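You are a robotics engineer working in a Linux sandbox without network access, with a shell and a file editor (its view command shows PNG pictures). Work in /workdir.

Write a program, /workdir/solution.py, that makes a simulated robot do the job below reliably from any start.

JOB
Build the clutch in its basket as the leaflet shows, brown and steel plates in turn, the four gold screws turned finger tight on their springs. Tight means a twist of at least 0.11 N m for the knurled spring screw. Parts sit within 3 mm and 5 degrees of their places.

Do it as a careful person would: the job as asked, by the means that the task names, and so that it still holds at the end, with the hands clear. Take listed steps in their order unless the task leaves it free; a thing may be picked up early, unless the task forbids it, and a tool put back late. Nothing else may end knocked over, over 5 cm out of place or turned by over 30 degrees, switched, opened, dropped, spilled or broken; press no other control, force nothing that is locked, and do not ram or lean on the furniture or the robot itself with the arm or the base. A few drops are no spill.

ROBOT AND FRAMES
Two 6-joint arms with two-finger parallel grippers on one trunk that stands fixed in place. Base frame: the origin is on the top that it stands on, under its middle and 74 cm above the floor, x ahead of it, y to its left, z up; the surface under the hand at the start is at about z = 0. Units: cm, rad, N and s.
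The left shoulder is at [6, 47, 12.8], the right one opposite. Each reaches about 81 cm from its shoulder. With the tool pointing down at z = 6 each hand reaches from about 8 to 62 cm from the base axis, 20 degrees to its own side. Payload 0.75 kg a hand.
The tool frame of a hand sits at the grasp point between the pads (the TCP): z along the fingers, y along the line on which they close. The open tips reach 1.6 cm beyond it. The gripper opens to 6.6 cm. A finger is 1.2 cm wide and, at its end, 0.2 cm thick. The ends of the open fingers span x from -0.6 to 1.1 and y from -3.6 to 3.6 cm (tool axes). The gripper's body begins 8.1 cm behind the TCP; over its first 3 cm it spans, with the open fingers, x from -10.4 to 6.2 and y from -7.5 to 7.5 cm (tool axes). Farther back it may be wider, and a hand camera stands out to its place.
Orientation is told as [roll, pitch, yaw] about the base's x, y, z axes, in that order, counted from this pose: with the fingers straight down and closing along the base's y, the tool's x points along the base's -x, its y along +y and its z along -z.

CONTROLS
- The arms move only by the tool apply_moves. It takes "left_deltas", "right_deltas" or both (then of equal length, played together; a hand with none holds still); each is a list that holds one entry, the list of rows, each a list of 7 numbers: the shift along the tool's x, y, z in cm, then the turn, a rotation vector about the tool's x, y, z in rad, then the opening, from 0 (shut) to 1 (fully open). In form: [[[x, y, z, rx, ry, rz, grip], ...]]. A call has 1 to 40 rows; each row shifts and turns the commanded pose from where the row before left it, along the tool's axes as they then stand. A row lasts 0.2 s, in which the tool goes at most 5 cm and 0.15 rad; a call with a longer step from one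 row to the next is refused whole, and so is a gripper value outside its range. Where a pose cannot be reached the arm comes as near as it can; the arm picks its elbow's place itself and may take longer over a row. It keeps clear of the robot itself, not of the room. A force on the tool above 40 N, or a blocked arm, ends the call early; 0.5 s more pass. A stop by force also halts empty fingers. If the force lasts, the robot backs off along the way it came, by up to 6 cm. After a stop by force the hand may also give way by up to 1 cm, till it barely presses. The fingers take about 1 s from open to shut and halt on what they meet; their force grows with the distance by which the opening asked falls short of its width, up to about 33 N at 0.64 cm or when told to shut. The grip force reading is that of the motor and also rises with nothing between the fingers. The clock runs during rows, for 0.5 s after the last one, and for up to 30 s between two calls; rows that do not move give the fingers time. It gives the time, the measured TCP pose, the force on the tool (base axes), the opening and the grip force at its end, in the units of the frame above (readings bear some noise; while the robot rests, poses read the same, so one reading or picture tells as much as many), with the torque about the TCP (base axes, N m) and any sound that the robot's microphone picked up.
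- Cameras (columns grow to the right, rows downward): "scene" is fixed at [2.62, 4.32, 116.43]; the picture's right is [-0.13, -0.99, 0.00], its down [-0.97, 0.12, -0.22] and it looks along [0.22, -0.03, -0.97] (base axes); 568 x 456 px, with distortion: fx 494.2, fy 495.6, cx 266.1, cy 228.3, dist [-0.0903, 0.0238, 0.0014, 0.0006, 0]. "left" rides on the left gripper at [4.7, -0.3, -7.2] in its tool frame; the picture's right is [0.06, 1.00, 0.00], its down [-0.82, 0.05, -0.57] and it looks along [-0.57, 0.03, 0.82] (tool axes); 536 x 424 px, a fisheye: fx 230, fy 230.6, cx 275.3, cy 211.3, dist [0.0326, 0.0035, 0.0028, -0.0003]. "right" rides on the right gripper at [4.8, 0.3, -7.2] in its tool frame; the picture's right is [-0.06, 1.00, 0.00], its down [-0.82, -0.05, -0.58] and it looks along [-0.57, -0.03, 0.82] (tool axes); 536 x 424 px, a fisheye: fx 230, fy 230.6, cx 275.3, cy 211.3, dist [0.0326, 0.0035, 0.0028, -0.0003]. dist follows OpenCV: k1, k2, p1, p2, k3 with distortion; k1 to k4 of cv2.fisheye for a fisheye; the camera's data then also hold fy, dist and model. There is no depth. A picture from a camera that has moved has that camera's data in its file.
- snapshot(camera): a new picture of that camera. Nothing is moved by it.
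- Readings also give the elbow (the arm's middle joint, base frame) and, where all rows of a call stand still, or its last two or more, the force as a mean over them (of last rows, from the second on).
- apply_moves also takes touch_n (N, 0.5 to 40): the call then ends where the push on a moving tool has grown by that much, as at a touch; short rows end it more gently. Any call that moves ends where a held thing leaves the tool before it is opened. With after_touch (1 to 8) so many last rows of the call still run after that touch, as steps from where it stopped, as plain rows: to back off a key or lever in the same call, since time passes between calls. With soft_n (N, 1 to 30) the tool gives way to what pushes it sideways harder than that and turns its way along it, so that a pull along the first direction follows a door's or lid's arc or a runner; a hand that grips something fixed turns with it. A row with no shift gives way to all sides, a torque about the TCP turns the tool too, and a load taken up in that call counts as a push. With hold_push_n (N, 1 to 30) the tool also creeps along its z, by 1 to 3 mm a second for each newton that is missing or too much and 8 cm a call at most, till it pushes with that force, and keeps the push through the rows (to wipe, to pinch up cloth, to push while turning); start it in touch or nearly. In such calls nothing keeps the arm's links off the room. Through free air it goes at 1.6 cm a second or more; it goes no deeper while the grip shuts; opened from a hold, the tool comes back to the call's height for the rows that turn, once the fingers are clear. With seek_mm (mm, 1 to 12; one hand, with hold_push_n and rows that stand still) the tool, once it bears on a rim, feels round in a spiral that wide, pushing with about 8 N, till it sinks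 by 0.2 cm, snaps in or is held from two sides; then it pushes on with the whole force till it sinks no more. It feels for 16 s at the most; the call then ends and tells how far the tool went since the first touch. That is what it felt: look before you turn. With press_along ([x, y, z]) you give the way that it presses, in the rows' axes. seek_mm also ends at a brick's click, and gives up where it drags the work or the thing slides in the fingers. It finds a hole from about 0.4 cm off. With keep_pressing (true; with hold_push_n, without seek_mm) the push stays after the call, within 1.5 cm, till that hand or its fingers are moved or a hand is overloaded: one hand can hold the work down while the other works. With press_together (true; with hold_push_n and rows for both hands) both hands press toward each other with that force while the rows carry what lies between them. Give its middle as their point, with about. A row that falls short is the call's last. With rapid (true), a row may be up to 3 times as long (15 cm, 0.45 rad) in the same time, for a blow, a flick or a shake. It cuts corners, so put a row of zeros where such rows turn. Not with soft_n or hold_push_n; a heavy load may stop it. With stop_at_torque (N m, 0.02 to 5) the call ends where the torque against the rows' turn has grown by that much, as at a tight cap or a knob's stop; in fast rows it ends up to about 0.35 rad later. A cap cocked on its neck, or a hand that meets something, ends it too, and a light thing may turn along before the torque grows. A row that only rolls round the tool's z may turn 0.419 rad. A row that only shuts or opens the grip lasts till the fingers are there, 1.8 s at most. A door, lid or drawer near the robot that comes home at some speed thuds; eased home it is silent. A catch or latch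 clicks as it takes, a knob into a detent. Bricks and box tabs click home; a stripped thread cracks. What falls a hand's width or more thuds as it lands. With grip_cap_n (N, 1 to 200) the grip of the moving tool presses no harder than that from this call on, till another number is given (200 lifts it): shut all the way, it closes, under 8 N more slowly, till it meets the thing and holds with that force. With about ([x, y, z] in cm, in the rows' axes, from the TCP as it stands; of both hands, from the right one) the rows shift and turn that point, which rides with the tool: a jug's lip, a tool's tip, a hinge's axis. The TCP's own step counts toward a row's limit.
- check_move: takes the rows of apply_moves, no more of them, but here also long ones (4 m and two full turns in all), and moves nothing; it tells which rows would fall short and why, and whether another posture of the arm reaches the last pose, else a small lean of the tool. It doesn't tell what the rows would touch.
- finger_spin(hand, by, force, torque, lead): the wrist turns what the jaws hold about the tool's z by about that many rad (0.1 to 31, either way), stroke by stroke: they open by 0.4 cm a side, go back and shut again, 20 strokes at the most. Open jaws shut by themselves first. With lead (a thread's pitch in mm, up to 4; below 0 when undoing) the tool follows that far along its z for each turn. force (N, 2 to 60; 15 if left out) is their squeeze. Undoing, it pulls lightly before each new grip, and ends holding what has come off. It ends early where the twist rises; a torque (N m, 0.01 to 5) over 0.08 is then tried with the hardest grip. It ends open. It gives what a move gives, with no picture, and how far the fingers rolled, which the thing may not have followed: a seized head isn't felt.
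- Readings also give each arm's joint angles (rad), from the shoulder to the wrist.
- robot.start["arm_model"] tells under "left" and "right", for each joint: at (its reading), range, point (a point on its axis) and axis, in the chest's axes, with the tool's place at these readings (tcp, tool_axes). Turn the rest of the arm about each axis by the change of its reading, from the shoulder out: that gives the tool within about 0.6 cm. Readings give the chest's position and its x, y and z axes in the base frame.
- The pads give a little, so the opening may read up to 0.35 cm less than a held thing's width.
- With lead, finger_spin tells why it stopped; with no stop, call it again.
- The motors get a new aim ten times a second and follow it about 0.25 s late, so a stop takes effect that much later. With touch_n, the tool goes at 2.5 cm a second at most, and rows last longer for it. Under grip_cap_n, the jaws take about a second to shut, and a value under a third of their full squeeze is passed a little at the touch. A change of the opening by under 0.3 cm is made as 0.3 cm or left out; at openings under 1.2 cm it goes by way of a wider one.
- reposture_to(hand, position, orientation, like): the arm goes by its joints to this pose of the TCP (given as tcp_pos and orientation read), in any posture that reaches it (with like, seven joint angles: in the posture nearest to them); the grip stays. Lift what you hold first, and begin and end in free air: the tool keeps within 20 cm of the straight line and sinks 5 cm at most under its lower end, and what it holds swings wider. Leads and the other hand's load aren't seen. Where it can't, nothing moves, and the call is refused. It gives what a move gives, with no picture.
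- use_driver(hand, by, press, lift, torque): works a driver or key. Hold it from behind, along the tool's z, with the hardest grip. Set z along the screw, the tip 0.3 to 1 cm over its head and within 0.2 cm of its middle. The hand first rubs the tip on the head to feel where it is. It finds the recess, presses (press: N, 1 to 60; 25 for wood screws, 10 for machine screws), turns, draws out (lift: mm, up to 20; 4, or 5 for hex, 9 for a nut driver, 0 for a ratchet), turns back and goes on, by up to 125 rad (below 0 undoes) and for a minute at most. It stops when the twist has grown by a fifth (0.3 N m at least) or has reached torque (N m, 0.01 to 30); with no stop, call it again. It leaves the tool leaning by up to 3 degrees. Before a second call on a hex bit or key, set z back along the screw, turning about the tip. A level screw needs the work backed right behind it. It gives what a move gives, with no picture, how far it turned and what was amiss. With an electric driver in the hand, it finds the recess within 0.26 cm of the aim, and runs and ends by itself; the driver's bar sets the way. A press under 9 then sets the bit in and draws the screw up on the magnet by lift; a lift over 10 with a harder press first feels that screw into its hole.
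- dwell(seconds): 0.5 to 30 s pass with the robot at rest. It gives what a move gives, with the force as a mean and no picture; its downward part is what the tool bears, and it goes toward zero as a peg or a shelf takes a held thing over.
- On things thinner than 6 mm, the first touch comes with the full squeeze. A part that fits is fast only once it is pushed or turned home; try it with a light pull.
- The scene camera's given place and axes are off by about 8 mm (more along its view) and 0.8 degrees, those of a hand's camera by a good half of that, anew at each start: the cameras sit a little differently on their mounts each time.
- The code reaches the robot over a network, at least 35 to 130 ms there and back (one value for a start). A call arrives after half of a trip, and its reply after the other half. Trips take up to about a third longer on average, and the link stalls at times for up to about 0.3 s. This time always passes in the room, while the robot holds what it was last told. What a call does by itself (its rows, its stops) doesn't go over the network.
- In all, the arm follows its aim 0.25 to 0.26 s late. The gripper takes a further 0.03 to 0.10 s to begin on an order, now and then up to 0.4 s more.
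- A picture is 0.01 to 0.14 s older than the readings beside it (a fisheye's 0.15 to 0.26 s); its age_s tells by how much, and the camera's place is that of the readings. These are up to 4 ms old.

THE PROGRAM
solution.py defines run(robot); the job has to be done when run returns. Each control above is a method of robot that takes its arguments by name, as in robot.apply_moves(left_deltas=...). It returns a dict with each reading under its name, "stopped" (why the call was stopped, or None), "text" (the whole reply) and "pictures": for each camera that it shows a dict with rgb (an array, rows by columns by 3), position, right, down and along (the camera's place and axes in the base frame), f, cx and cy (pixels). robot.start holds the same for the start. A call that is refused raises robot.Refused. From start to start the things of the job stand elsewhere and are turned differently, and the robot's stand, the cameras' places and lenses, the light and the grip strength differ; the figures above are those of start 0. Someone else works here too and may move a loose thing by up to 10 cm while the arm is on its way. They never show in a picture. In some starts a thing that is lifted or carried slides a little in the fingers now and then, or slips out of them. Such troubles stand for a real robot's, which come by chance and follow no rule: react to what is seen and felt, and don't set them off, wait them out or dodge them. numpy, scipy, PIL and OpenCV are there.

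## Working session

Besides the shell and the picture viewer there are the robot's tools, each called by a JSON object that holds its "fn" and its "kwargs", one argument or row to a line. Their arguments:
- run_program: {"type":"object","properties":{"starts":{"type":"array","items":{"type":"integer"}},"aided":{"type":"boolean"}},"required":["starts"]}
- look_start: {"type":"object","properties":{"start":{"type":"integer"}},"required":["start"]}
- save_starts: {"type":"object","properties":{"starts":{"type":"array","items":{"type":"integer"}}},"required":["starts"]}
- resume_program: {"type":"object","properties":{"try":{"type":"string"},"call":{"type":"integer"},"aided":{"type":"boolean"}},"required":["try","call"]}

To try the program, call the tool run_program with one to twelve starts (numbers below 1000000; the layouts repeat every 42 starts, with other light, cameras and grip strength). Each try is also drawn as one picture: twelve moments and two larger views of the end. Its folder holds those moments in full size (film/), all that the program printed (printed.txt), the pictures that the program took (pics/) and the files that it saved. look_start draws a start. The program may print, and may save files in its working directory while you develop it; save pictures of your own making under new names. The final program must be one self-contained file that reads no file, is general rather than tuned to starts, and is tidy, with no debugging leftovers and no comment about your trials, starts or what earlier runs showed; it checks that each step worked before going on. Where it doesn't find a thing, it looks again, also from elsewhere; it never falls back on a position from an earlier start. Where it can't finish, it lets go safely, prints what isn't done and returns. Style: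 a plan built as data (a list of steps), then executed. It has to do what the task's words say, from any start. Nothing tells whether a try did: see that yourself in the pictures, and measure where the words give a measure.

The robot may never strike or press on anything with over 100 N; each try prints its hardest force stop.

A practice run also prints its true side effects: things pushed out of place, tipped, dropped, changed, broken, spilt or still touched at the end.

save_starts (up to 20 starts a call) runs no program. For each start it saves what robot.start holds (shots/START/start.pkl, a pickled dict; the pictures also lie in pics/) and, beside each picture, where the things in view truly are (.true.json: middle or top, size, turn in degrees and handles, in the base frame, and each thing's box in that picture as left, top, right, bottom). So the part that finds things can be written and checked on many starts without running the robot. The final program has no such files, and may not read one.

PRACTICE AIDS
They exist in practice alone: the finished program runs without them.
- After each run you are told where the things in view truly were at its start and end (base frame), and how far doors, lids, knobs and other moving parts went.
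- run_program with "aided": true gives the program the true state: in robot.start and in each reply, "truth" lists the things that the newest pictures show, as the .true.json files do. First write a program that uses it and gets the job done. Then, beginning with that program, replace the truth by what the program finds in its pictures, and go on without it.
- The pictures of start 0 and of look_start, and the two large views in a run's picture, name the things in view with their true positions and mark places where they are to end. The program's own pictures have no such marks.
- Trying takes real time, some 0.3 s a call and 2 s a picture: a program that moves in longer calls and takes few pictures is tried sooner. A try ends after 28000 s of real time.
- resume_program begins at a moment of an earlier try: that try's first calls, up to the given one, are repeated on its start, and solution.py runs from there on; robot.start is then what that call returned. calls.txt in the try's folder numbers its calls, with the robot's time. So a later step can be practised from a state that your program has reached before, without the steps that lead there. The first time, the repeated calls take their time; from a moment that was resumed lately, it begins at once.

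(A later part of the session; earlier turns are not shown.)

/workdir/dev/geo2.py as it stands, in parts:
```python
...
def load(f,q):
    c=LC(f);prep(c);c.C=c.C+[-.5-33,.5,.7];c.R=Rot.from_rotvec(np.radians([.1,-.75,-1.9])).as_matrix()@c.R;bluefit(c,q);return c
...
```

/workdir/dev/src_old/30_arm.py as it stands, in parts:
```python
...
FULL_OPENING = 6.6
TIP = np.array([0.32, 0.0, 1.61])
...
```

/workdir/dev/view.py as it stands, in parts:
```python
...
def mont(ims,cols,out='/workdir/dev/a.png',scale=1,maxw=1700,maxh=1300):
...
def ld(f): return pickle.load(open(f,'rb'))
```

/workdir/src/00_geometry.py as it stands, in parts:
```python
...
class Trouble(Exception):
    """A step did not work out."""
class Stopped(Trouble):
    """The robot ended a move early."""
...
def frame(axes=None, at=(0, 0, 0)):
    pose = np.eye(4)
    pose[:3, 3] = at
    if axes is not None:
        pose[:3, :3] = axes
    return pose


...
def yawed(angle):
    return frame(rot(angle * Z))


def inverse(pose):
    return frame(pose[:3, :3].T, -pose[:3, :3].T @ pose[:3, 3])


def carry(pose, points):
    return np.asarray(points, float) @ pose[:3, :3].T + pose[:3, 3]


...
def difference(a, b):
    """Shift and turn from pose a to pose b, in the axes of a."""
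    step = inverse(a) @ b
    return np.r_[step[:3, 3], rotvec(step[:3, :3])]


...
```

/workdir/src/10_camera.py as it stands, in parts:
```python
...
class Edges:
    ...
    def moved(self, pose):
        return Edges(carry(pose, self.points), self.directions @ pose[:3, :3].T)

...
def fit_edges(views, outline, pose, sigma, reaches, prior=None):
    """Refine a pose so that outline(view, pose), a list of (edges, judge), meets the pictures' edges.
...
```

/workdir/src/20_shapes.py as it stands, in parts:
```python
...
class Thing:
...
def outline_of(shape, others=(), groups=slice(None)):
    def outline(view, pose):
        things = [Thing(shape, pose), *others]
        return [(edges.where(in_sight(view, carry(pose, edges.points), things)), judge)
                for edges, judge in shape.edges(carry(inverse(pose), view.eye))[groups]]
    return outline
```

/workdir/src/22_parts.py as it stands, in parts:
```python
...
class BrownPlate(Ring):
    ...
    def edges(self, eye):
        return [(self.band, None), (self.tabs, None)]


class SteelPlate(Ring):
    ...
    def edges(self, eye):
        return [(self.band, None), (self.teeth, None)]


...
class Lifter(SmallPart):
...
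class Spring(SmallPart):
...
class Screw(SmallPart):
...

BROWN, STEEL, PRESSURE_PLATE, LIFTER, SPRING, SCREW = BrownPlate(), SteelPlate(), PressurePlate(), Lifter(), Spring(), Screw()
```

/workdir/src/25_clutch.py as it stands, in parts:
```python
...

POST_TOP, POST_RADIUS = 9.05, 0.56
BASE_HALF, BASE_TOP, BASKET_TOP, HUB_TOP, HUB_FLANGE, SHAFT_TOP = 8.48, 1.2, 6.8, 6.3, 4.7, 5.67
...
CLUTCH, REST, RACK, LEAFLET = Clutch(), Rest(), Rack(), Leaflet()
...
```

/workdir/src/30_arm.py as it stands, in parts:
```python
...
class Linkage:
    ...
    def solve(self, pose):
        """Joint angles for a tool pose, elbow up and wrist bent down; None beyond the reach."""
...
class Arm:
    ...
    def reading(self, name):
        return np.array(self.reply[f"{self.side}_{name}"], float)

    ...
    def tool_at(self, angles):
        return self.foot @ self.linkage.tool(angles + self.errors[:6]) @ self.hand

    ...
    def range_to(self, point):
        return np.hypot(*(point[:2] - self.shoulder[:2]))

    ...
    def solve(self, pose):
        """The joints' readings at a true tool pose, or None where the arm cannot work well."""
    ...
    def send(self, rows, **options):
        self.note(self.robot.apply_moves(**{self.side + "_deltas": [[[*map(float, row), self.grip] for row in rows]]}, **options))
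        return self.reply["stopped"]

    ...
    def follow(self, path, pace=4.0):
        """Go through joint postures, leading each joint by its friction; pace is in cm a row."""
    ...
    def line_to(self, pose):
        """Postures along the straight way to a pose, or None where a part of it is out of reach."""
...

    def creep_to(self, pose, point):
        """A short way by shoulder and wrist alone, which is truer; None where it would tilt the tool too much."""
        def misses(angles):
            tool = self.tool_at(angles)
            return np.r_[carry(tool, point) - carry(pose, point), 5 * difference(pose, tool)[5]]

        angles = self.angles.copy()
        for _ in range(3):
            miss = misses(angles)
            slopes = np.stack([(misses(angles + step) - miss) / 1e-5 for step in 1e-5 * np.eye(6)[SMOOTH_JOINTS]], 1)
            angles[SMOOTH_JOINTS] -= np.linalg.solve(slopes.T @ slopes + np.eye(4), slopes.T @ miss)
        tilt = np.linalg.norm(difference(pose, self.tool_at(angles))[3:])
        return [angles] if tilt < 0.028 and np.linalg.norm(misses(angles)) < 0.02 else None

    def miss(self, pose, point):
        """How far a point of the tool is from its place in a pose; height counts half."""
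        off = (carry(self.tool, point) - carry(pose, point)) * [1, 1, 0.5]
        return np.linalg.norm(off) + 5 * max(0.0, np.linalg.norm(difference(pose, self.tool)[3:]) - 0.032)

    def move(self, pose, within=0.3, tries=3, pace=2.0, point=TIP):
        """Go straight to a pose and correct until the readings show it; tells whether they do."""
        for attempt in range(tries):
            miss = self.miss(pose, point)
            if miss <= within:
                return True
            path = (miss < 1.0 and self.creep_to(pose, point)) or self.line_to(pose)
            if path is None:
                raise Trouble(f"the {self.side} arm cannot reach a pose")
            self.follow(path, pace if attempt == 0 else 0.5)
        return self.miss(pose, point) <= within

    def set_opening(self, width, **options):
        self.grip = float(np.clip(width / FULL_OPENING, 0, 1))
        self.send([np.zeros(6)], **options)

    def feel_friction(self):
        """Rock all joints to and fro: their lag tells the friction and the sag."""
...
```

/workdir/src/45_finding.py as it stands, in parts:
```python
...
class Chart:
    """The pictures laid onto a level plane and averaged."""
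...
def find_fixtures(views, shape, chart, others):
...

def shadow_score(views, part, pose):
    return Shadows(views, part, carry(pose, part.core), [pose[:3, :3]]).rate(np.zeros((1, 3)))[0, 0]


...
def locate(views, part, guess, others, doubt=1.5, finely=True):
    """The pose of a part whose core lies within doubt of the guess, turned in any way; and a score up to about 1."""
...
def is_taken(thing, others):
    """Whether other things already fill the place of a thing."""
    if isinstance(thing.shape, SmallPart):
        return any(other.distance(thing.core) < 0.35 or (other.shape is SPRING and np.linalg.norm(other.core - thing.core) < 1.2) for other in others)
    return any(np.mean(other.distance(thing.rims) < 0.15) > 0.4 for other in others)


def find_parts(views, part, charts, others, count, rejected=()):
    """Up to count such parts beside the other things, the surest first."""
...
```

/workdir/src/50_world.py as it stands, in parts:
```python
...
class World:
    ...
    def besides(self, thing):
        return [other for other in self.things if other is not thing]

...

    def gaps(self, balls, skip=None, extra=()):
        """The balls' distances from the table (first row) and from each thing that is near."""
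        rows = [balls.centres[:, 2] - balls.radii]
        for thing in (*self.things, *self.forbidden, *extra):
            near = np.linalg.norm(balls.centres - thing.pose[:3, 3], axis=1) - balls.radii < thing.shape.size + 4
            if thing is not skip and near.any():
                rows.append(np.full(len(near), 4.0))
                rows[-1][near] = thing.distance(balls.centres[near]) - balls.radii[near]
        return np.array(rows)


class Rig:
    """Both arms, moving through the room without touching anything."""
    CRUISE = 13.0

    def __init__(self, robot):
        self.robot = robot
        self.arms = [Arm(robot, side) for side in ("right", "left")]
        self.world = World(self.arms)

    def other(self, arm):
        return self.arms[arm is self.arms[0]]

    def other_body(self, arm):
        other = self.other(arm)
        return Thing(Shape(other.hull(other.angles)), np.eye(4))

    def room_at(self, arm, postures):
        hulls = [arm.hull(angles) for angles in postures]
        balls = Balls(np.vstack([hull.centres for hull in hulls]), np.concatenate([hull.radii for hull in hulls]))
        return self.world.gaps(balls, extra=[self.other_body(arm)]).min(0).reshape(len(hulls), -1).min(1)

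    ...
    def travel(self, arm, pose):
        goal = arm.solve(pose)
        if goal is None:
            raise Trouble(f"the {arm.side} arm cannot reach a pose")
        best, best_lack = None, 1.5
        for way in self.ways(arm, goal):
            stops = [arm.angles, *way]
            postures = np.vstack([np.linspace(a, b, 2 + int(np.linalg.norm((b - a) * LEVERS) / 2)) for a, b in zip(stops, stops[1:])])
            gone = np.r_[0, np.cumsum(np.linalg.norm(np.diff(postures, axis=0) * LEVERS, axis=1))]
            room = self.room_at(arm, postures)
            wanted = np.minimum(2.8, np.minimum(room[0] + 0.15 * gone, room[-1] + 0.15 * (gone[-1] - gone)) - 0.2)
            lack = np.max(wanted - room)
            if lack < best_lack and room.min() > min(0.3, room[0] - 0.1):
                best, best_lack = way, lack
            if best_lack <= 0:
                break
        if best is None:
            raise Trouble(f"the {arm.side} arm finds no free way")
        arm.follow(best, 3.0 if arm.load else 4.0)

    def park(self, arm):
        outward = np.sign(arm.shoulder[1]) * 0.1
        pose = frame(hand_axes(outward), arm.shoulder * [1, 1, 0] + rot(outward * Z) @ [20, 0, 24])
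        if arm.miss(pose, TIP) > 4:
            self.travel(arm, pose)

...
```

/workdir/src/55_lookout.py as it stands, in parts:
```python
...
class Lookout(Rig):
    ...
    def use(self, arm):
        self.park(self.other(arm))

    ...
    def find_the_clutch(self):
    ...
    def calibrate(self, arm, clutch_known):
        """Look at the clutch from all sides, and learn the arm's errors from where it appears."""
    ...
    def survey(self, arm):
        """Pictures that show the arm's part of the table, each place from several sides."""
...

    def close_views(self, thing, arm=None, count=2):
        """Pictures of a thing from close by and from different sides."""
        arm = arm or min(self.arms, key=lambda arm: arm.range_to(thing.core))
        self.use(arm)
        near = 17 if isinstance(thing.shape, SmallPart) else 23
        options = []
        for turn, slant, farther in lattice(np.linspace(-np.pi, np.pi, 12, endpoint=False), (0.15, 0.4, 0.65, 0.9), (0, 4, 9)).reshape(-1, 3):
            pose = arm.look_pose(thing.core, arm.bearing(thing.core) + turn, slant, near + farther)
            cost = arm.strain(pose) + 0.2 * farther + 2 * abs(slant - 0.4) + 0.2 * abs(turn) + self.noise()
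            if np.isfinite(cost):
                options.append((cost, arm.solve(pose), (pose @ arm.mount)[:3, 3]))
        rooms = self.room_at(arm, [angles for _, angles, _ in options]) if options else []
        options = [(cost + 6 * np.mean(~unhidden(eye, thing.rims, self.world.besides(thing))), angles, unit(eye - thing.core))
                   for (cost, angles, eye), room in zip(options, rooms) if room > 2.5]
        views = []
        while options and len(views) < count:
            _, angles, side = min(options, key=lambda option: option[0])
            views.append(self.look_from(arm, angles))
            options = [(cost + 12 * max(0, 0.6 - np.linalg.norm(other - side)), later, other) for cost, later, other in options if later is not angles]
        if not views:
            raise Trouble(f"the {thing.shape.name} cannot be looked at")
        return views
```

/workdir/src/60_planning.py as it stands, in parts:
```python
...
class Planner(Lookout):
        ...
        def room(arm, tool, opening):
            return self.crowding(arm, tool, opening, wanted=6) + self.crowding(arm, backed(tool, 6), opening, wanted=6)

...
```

View /workdir/start0/pics/000_scene.png

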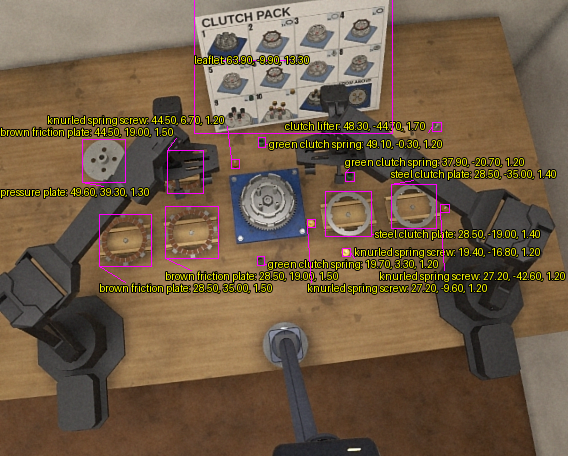

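```bash
cd /workdir; ls runs/014_start0 runs/019_start7; f=$(ls runs/014_start0/*.py 2>/dev/null | head -1); [ -n "$f" ] && sed -n '/^KIND=/,/^def run/p' $f | head -120; cat runs/019_start7/printed.txt | tail -20
```

```text
runs/014_start0:
calls.txt
film
film.png
pics
printed.txt
rec.pkl
s63.pkl
s65.pkl
solution.py
views.pkl

runs/019_start7:
calls.txt
end.pkl
film
film.png
pics
printed.txt
rec.pkl
solution.py
views.pkl
KIND={'brown':BROWN,'steel':STEEL,'press':PRESSURE_PLATE,'clutc':LIFTER,'green':SPRING,'knurl':SCREW}
def truths(kind,T=None): return [t for t in (T or REC.truth) if KIND.get(t['name'][:5]) is kind]
def tpose(t,W):
    k=KIND[t['name'][:5]];c=np.array(t['centre'],float)
    R=rot(np.radians(t['yaw'])*Z)@rot(np.radians(t['tilt'])*X)
    mid=.125 if k is SCREW else k.height/2
    return W@frame(R,c)@shift(0,0,-mid)
def tshow(kind,W,clutch,near=9):
    out=[]
    for t in truths(kind):
        p=inverse(clutch)@tpose(t,W)
        if np.hypot(*p[:2,3])<near: out.append(f"({p[0,3]:.1f},{p[1,3]:.1f},{p[2,3]:.2f} y{t['yaw']:.0f} t{t['tilt']})")
    return kind.name+' '+' '.join(out)
def grip_pose(point,axes,depth=0.0):
    return frame(axes,point)@frame(at=-TIP+depth*Z)
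def fitpart(v,kind,pose,sig,reach=(8,5,3,2,1.5),others=()):
    return fit_edges([v],outline_of(kind,others),pose,sig,reach)
def fitclutch(v,clutch,others=()):
    return fit_edges([v],outline_of(Clutch,others),clutch,[.3,.3,.3,.01,.01,.01],(5,3,2,1.5))
def force(a): return np.array(a.reply[a.side+'_force'])
def six(d): return f"{d[:3]*10} mm {np.degrees(d[3:])} deg"
def close(a,cap=200):
    a.set_opening(0,grip_cap_n=cap); a.send([np.zeros(6)]*2)
def pick(a,kind,pose,rel,opening,name,cap=200):
    a.set_opening(6.6)
    goto(a,shift(0,0,3.5)@pose@rel,13)
    a.send([np.zeros(6)]);v=keep(name+'_pre',a.look());f=fitpart(v,kind,pose,[.4,.4,.15,.02,.02,.05],(12,8,5,3,2,1.5))
    print(name,'found',six(difference(pose,f.pose)),round(f.support,2));v.fit=f.pose
    pose=frame(pose[:3,:3]@rot(Z*difference(pose,f.pose)[5]),f.pose[:3,3]) if kind.folds else frame(pose[:3,:3],f.pose[:3,3])
    a.set_opening(opening)
    a.move(shift(0,0,.7)@pose@rel,.2,2,1.5);a.move(pose@rel,.12,4,.7)
    print(' at',six(difference(pose@rel,a.tool)));close(a,cap)
    held=inverse(a.tool)@pose;print(' width',a.opening,a.reply[a.side+'_gripper_force'])
    rise(a,4)
    v=keep(name+'_held',a.look());f=fitpart(v,kind,a.tool@held,[.2,.2,.15,.04,.04,.04],(8,5,3,2,1.5));v.fit=f.pose
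    print(' held',six(difference(a.tool@held,f.pose)),round(f.support,2),f.count,'spread',f.spread[:3]*10,np.degrees(f.spread[3:]))
    return inverse(a.tool)@f.pose
def align(a,kind,held,clutch,place,name,tries=5,others=()):
    for k in range(tries):
        v=keep(name+f'_al{k}',a.look())
        f=fitpart(v,kind,a.tool@held,[.1,.1,.1,.02,.02,.02],(4,2,1.5));held=inverse(a.tool)@f.pose;v.fit=f.pose
        c=fitclutch(v,clutch,[(kind,f.pose),*others]);v.clutch=c.pose
        d=difference(c.pose@place,f.pose)
        print(' align',six(d),round(f.support,2),round(c.support,2),c.count,'clutch',difference(clutch,c.pose)[:3]*10)
        if np.hypot(*d[:2])<.06 and np.abs(d[3:]).max()<.02 or k==tries-1: break
        a.move(c.pose@place@inverse(held),.06,3,.7)
    return held,c.pose
def rise(a,h,pace=1.5):
    for back in np.arange(0,12,.5):
        b=a.bearing(a.tool[:3,3]);p=shift(-back*np.cos(b),-back*np.sin(b),h)@a.tool
        if a.solve(p) is not None: break
    if back:
        for hh in np.arange(h,0,-.5):
            u=shift(0,0,hh)@a.tool
            if a.solve(u) is not None: a.move(u,1,1,pace);break
    a.move(p,1,1,pace)
def descend(a,pose,pace=.3):
    f0=force(a);a.follow(a.line_to(pose),pace,2);print(' down',six(difference(pose,a.tool)),force(a)-f0)
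def seek(a,mm=4,push=8,**kw):
    t0=a.tool;a.send([np.zeros(6)]*3,hold_push_n=push,seek_mm=mm,**kw);a.aim=a.angles+a.sag
    print(' seek',six(difference(t0,a.tool)),a.reply['stopped'],'|',a.reply['text'][:420].replace('\n',' '))
def release(a,by=.7): a.set_opening(a.opening+by);a.send([np.zeros(6)]*2)



def run(robot):
calls 122 pics 56 cpu 10
```

```bash
cd /workdir/dev; cat view.py; ls ../runs/005_start0 | tr '\n' ' '; python - <<'E'
from lib import *
fs=sorted(glob.glob('../runs/005_start0/leaf*.pkl'));print(fs)
ims=[]
for f in fs[:2]:
    p=ld(f); p=p.get('pictures',p); p=list(p.values())[0] if 'rgb' not in p else p
    ims.append(cv2.resize(p['rgb'][::-1,::-1,::-1][40:330,60:500],None,fx=2,fy=2,interpolation=cv2.INTER_CUBIC))
mont(ims,2)
E
cat /tmp/tplan_all.txt
```

```text
import pickle,sys,cv2,numpy as np
def mont(ims,cols,out='/workdir/dev/a.png',scale=1,maxw=1700,maxh=1300):
    ims=[np.ascontiguousarray(i) for i in ims if i.size]
    ims=[cv2.resize(i,None,fx=scale,fy=scale,interpolation=cv2.INTER_CUBIC if scale>1 else cv2.INTER_AREA) if scale!=1 else i for i in ims]
    h=max(i.shape[0] for i in ims);w=max(i.shape[1] for i in ims)
    ims=[cv2.copyMakeBorder(i,0,h-i.shape[0],0,w-i.shape[1],0) for i in ims]
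    while len(ims)%cols: ims.append(np.zeros_like(ims[0]))
    im=np.vstack([np.hstack(ims[i:i+cols]) for i in range(0,len(ims),cols)])
    k=min(maxw/im.shape[1],maxh/im.shape[0])
    if k<1: im=cv2.resize(im,None,fx=k,fy=k,interpolation=cv2.INTER_AREA)
    cv2.imwrite(out,im)
def ld(f): return pickle.load(open(f,'rb'))
calls.txt film film.png l0.pkl l1.pkl l2.pkl l3.pkl l4.pkl l5.pkl leaf0.pkl leaf1.pkl leaf2.pkl leaf3.pkl leaf4.pkl leaf5.pkl pics printed.txt r0.pkl r1.pkl r10.pkl r11.pkl r12.pkl r13.pkl r14.pkl r15.pkl r16.pkl r17.pkl r18.pkl r19.pkl r2.pkl r3.pkl r4.pkl r5.pkl r6.pkl r7.pkl r8.pkl r9.pkl solution.py ['../runs/005_start0/leaf0.pkl', '../runs/005_start0/leaf1.pkl', '../runs/005_start0/leaf2.pkl', '../runs/005_start0/leaf3.pkl', '../runs/005_start0/leaf4.pkl', '../runs/005_start0/leaf5.pkl']
1 [28.  5.] bro:dL1 ste:dR3 bro:dL1 ste:dR3 bro:dL1 lif:dR1 pre:dL0 spr:dL0 spr:dR1 spr:dR0 spr:dL0 scr:hR9 scr:hR8 scr:hR10 scr:hL10 19
2 [33.  0.] bro:dL1 ste:dR2 bro:dL1 ste:dR2 bro:dL1 lif:dL1 pre:dL0 spr:dR0 spr:dR0 spr:dL1 spr:dR1 scr:hR13 scr:hR8 scr:hR8 scr:hL9 15
3 [28. 10.] bro:dL1 ste:dR4 bro:dL1 ste:dL3 bro:dL1 lif:dL1 pre:dL0 spr:dR2 spr:dR2 spr:dL0 spr:dL0 scr:hR8 scr:hR8 scr:hR8 scr:hR11 21
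4 [33.  0.] bro:dL1 ste:dR3 bro:dL1 ste:dR2 bro:dL1 lif:dR1 pre:dL0 spr:dR0 spr:dR0 spr:dL0 spr:dR0 scr:hR8 scr:hR8 scr:hR8 scr:hR9 17
5 [28.  0.] bro:dL1 ste:dR3 bro:dL1 ste:dR3 bro:dL1 lif:dR1 pre:dL0 spr:dR1 spr:dR0 spr:dR0 spr:dL0 scr:hR8 scr:hR11 scr:hR8 scr:hR8 16
6 [33.  0.] bro:dL1 ste:dR3 bro:dL1 ste:dR3 bro:dL1 lif:dR1 pre:dL0 spr:dL0 spr:dR0 spr:dR1 spr:dR1 scr:bR22 scr:hR11 scr:hR8 scr:hR9 26
7 [28.  5.] bro:dL1 ste:dR4 bro:dL1 ste:dR2 bro:dL1 lif:dL1 pre:dL0 spr:dR1 spr:dR1 spr:dR0 spr:dR0 scr:hR8 scr:hR9 scr:hR10 scr:hL8 20
8 [33.  0.] bro:dL1 ste:dR2 bro:dL1 ste:dR6 bro:dL1 lif:dR1 pre:dL0 spr:dR0 spr:dR0 spr:dR1 spr:dR1 scr:hR8 scr:hR8 scr:hR8 scr:hR9 19
9 [33.  0.] bro:dL1 ste:dR2 bro:dL1 ste:dR2 bro:dL1 lif:dR1 pre:dL0 spr:dR0 spr:dR0 spr:dR1 spr:dR1 scr:hR8 scr:hR8 scr:hR8 scr:hR9 13
```

View /workdir/dev/a.png

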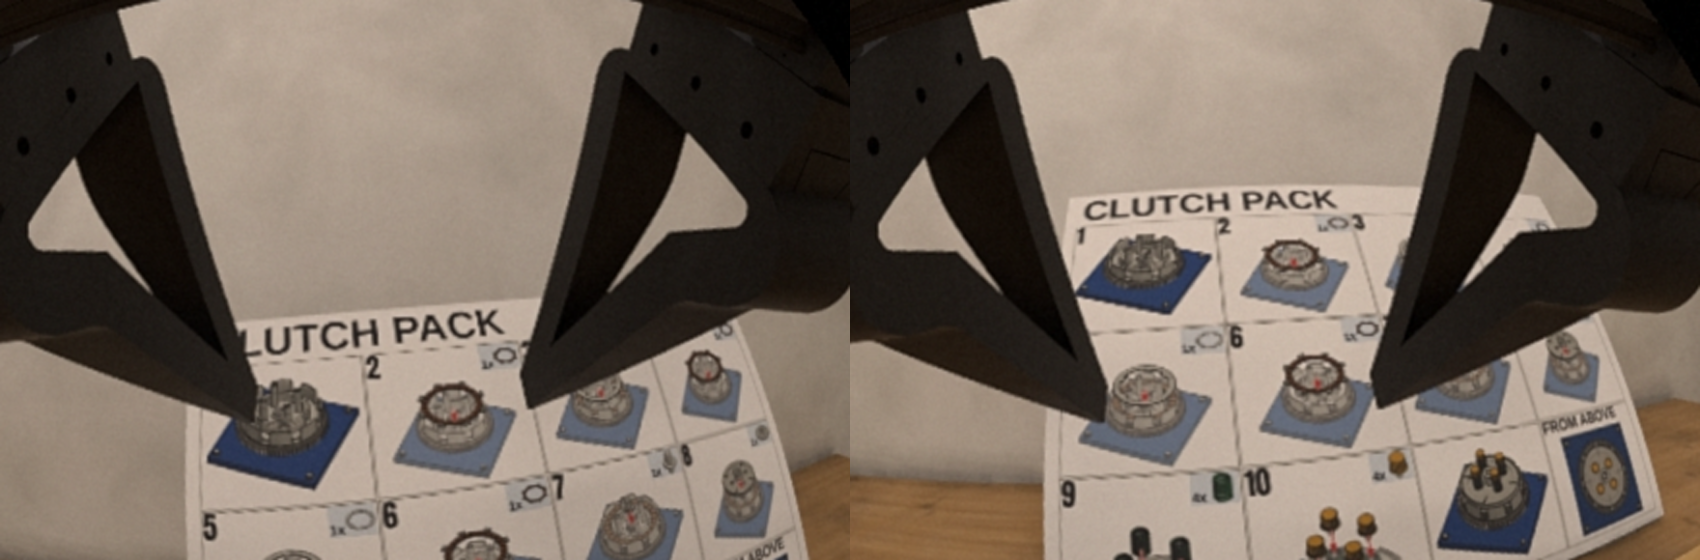

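```bash
cd /workdir; python - <<'E'
import re
def sub(f,a,b,n=1):
    s=open(f).read(); assert s.count(a)>=1,(f,a); open(f,'w').write(s.replace(a,b) if n==0 else s.replace(a,b,n))
# arm: several points, turn about the load's axis
sub('src/30_arm.py','''    def creep_to(self, pose, point):
        """A short way by shoulder and wrist alone, which is truer; None where it would tilt the tool too much."""
        def misses(angles):
            tool = self.tool_at(angles)
            return np.r_[carry(tool, point) - carry(pose, point), 5 * difference(pose, tool)[5]]
''','''    def creep_to(self, pose, point):
        """A short way by shoulder and wrist alone, which is truer; None where it would tilt the tool too much."""
        axis = self.held[:3, 2] if self.load and self.load.shape.folds else Z

        def misses(angles):
            tool = self.tool_at(angles)
            return np.r_[carry(tool, point) - carry(pose, point), 5 * difference(pose, tool)[3:] @ axis]
''')
sub('src/30_arm.py','''    def miss(self, pose, point):
        """How far a point of the tool is from its place in a pose; height counts half."""
        off = (carry(self.tool, point) - carry(pose, point)) * [1, 1, 0.5]
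        return np.linalg.norm(off) + 5 * max(0.0, np.linalg.norm(difference(pose, self.tool)[3:]) - 0.032)

    def move(self, pose, within=0.3, tries=3, pace=2.0, point=TIP):
        """Go straight to a pose and correct until the readings show it; tells whether they do."""
        for attempt in range(tries):
            miss = self.miss(pose, point)
            if miss <= within:
                return True
            path = (miss < 1.0 and self.creep_to(pose, point)) or self.line_to(pose)
            if path is None:
                raise Trouble(f"the {self.side} arm cannot reach a pose")
            self.follow(path, pace if attempt == 0 else 0.5)
        return self.miss(pose, point) <= within

    def set_opening(self, width, **options):
        self.grip = float(np.clip(width / FULL_OPENING, 0, 1))
        self.send([np.zeros(6)], **options)
''','''    def miss(self, pose, points=TIP, height=0.5):
        """How far points of the tool are from their places in a pose; height is what their height counts."""
        off = np.atleast_2d(carry(self.tool, points) - carry(pose, points))
        tilt = np.linalg.norm(difference(pose, self.tool)[3:])
        return np.hypot(np.hypot(off[:, 0], off[:, 1]).max(), height * off[:, 2].mean()) + 5 * max(0.0, tilt - 0.032)

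    def move(self, pose, within=0.3, tries=3, pace=2.0, points=TIP, height=0.5):
        """Go straight to a pose and correct until the readings show it; tells whether they do."""
        for attempt in range(tries):
            if self.miss(pose, points, height) <= within:
                return True
            path = (self.miss(pose, points, 1) < 1.2 and self.creep_to(pose, np.atleast_2d(points).mean(0))) or self.line_to(pose)
            if path is None:
                raise Trouble(f"the {self.side} arm cannot reach a pose")
            self.follow(path, pace if attempt == 0 else 0.5)
        return self.miss(pose, points, height) <= within

    def press(self, force, **options):
        """Feel downward until the hand pushes with a force."""
        self.send([np.zeros(6)] * 4, hold_push_n=force, press_along=[float(x) for x in -self.tool[2, :3]], **options)
        self.aim = self.angles + self.sag

    def roll(self, by, about):
        """Turn the hand round an axis along its fingers; gives the torque that remains against it."""
        count = int(abs(by) / 0.4) + 1
        stopped = self.send([np.r_[0, 0, 0, 0, 0, by / count]] * count + [np.zeros(6)] * 2, about=[float(x) for x in about])
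        pivot = frame(at=about)
        self.aim = self.linkage.solve(self.linkage.tool(self.aim) @ pivot @ yawed(by) @ inverse(pivot))
        if stopped or self.aim is None:
            self.aim = self.angles.copy()
            raise Stopped(f"the {self.side} hand was stopped while turning: {stopped}")
        return -np.sign(by) * self.reading("torque") @ self.tool[:3, 2]

    def set_opening(self, width, **options):
        self.grip = float(np.clip(width / FULL_OPENING, 0, 1))
        self.send([np.zeros(6)], **options)

    def shut(self, squeeze):
        self.set_opening(0, grip_cap_n=squeeze)
        self.send([np.zeros(6)] * 2)

    def let_go(self, by):
        self.set_opening(self.opening + by)
        self.send([np.zeros(6)] * 2)
        self.load = self.held = None
''')
sub('src/50_world.py','if arm.miss(pose, TIP) > 4:','if arm.miss(pose) > 4:')
sub('src/50_world.py','''    def gaps(self, balls, skip=None, extra=()):
        """The balls' distances from the table (first row) and from each thing that is near."""
        rows = [balls.centres[:, 2] - balls.radii]
''','''    def gaps(self, balls, skip=None, extra=(), floor=0.0):
        """The balls' distances from the floor (first row) and from each thing that is near."""
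        rows = [balls.centres[:, 2] - balls.radii - floor]
''')
sub('src/50_world.py','''    CRUISE = 13.0
''','''    CRUISE, CLUTTER = 13.0, 2.5
''')
sub('src/50_world.py','extra=[self.other_body(arm)]).min(0)','extra=[self.other_body(arm)], floor=self.CLUTTER).min(0)')
sub('src/50_world.py','room.min() > min(0.3, room[0] - 0.1)','room.min() > min(0.3, room[0] - 0.1, room[-1] - 0.1)')
sub('src/45_finding.py','''def shadow_score(views, part, pose):''','''def refit(view, thing, others, pivot, sigma, reaches):
    """Fit a thing to a picture; sigma is the doubt in its pose, along and about the axes of a pivot."""
    offset, outline = inverse(pivot) @ thing.pose, outline_of(thing.shape, others)
    fit = fit_edges([view], lambda view, pose: [(edges.moved(offset), judge) for edges, judge in outline(view, pose @ offset)], pivot, sigma, reaches)
    return replace(fit, pose=fit.pose @ offset)


def shadow_score(views, part, pose):''')
E
cat >> src/55_lookout.py <<'E'

    def note_parts(self, views, low, high, wanted):
        """Add to the loose things those of the wanted parts (a count for each) that the pictures show."""
        charts = [Chart(views, low, high, z) for z in (1.3, 0.3, 2.2)]
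        for part in PARTS:
            if wanted.get(part, 0) > 0:
                self.world.loose += find_parts(views, part, charts, self.world.things, wanted[part], self.world.mirages.get(part, ()))

    def look_over(self, wanted):
        """Calibrate both arms and find everything on the table."""
        world, views = self.world, []
        for arm in self.arms:
            arm.feel_friction()
        self.find_the_clutch()
        for rank, arm in enumerate(sorted(self.arms, key=lambda arm: arm.range_to(world.clutch.pose[:3, 3]))):
            self.use(arm)
            self.calibrate(arm, rank > 0)
            views += self.survey(arm)
        for shape, z in ((LEAFLET, 0.3), (REST, 1.3), (RACK, 2.2)):
            world.fixtures += find_fixtures(views, shape, Chart(views, *TABLE, z), world.standing)
        if any(thing.shape is LEAFLET for thing in world.fixtures):
            world.forbidden.pop()
        self.note_parts(views, *TABLE, wanted)

    def search(self, part):
        """Look the whole table over again for a part."""
        views = []
        for arm in self.arms:
            self.use(arm)
            views += self.survey(arm)
        self.note_parts(views, *TABLE, {part: self.world.missing(part)})

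    def search_near(self, part, place):
        """Look for a part that has gone from a place."""
        views = self.close_views(Thing(part, frame(at=place * [1, 1, 0])), count=4, distance=30)
        self.note_parts(views, place[:2] - 15, place[:2] + 15, {part: self.world.missing(part)})

    def examine(self, thing):
        """Measure a loose thing's pose from close by; where it has gone, look for it nearby."""
        views = self.close_views(thing)
        pose, score = locate(views, thing.shape, thing.pose, self.world.besides(thing))
        if score > 0.55 and not is_taken(Thing(thing.shape, pose), self.world.besides(thing)):
            thing.pose = pose
            return True
        self.world.loose.remove(thing)
        self.world.mirages.setdefault(thing.shape, []).append(frame(at=thing.core))
        self.search_near(thing.shape, thing.core)
        return False
E
python - <<'E'
def sub(f,a,b,n=1):
    s=open(f).read(); assert s.count(a)>=1,(f,a); open(f,'w').write(s.replace(a,b) if n==0 else s.replace(a,b,n))
import os;os.chdir('/workdir')
sub('src/55_lookout.py','''    def close_views(self, thing, arm=None, count=2):''','''    def close_views(self, thing, arm=None, count=2, distance=None):''')
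sub('src/55_lookout.py','''        near = 17 if isinstance(thing.shape, SmallPart) else 23
''','''        near = distance or (17 if isinstance(thing.shape, SmallPart) else 23)
''')
sub('src/22_parts.py','''Lifter(), Spring(), Screw()
''','''Lifter(), Spring(), Screw()
PARTS = PRESSURE_PLATE, BROWN, STEEL, SPRING, SCREW, LIFTER
''')
sub('src/25_clutch.py','''POST_TOP, POST_RADIUS =''','''TABLE = (0, -64), (74, 64)
POST_TOP, POST_RADIUS =''')
E
cat /tmp/tplan_all.txt | tail -n +10
```

```text
10 [28.  5.] bro:dL1 ste:dR4 bro:dL1 ste:dR2 bro:dL1 lif:dR1 pre:dL0 spr:dR1 spr:dL0 spr:dL0 spr:dR1 scr:hR9 scr:hR8 scr:hR8 scr:hR9 18
11 [33.  0.] bro:dL1 ste:dR2 bro:dL1 ste:dR2 bro:dL1 lif:dR1 pre:dL0 spr:dR0 spr:dR0 spr:dR0 spr:dR0 scr:hR8 scr:hR10 scr:hR10 scr:hR9 14
```

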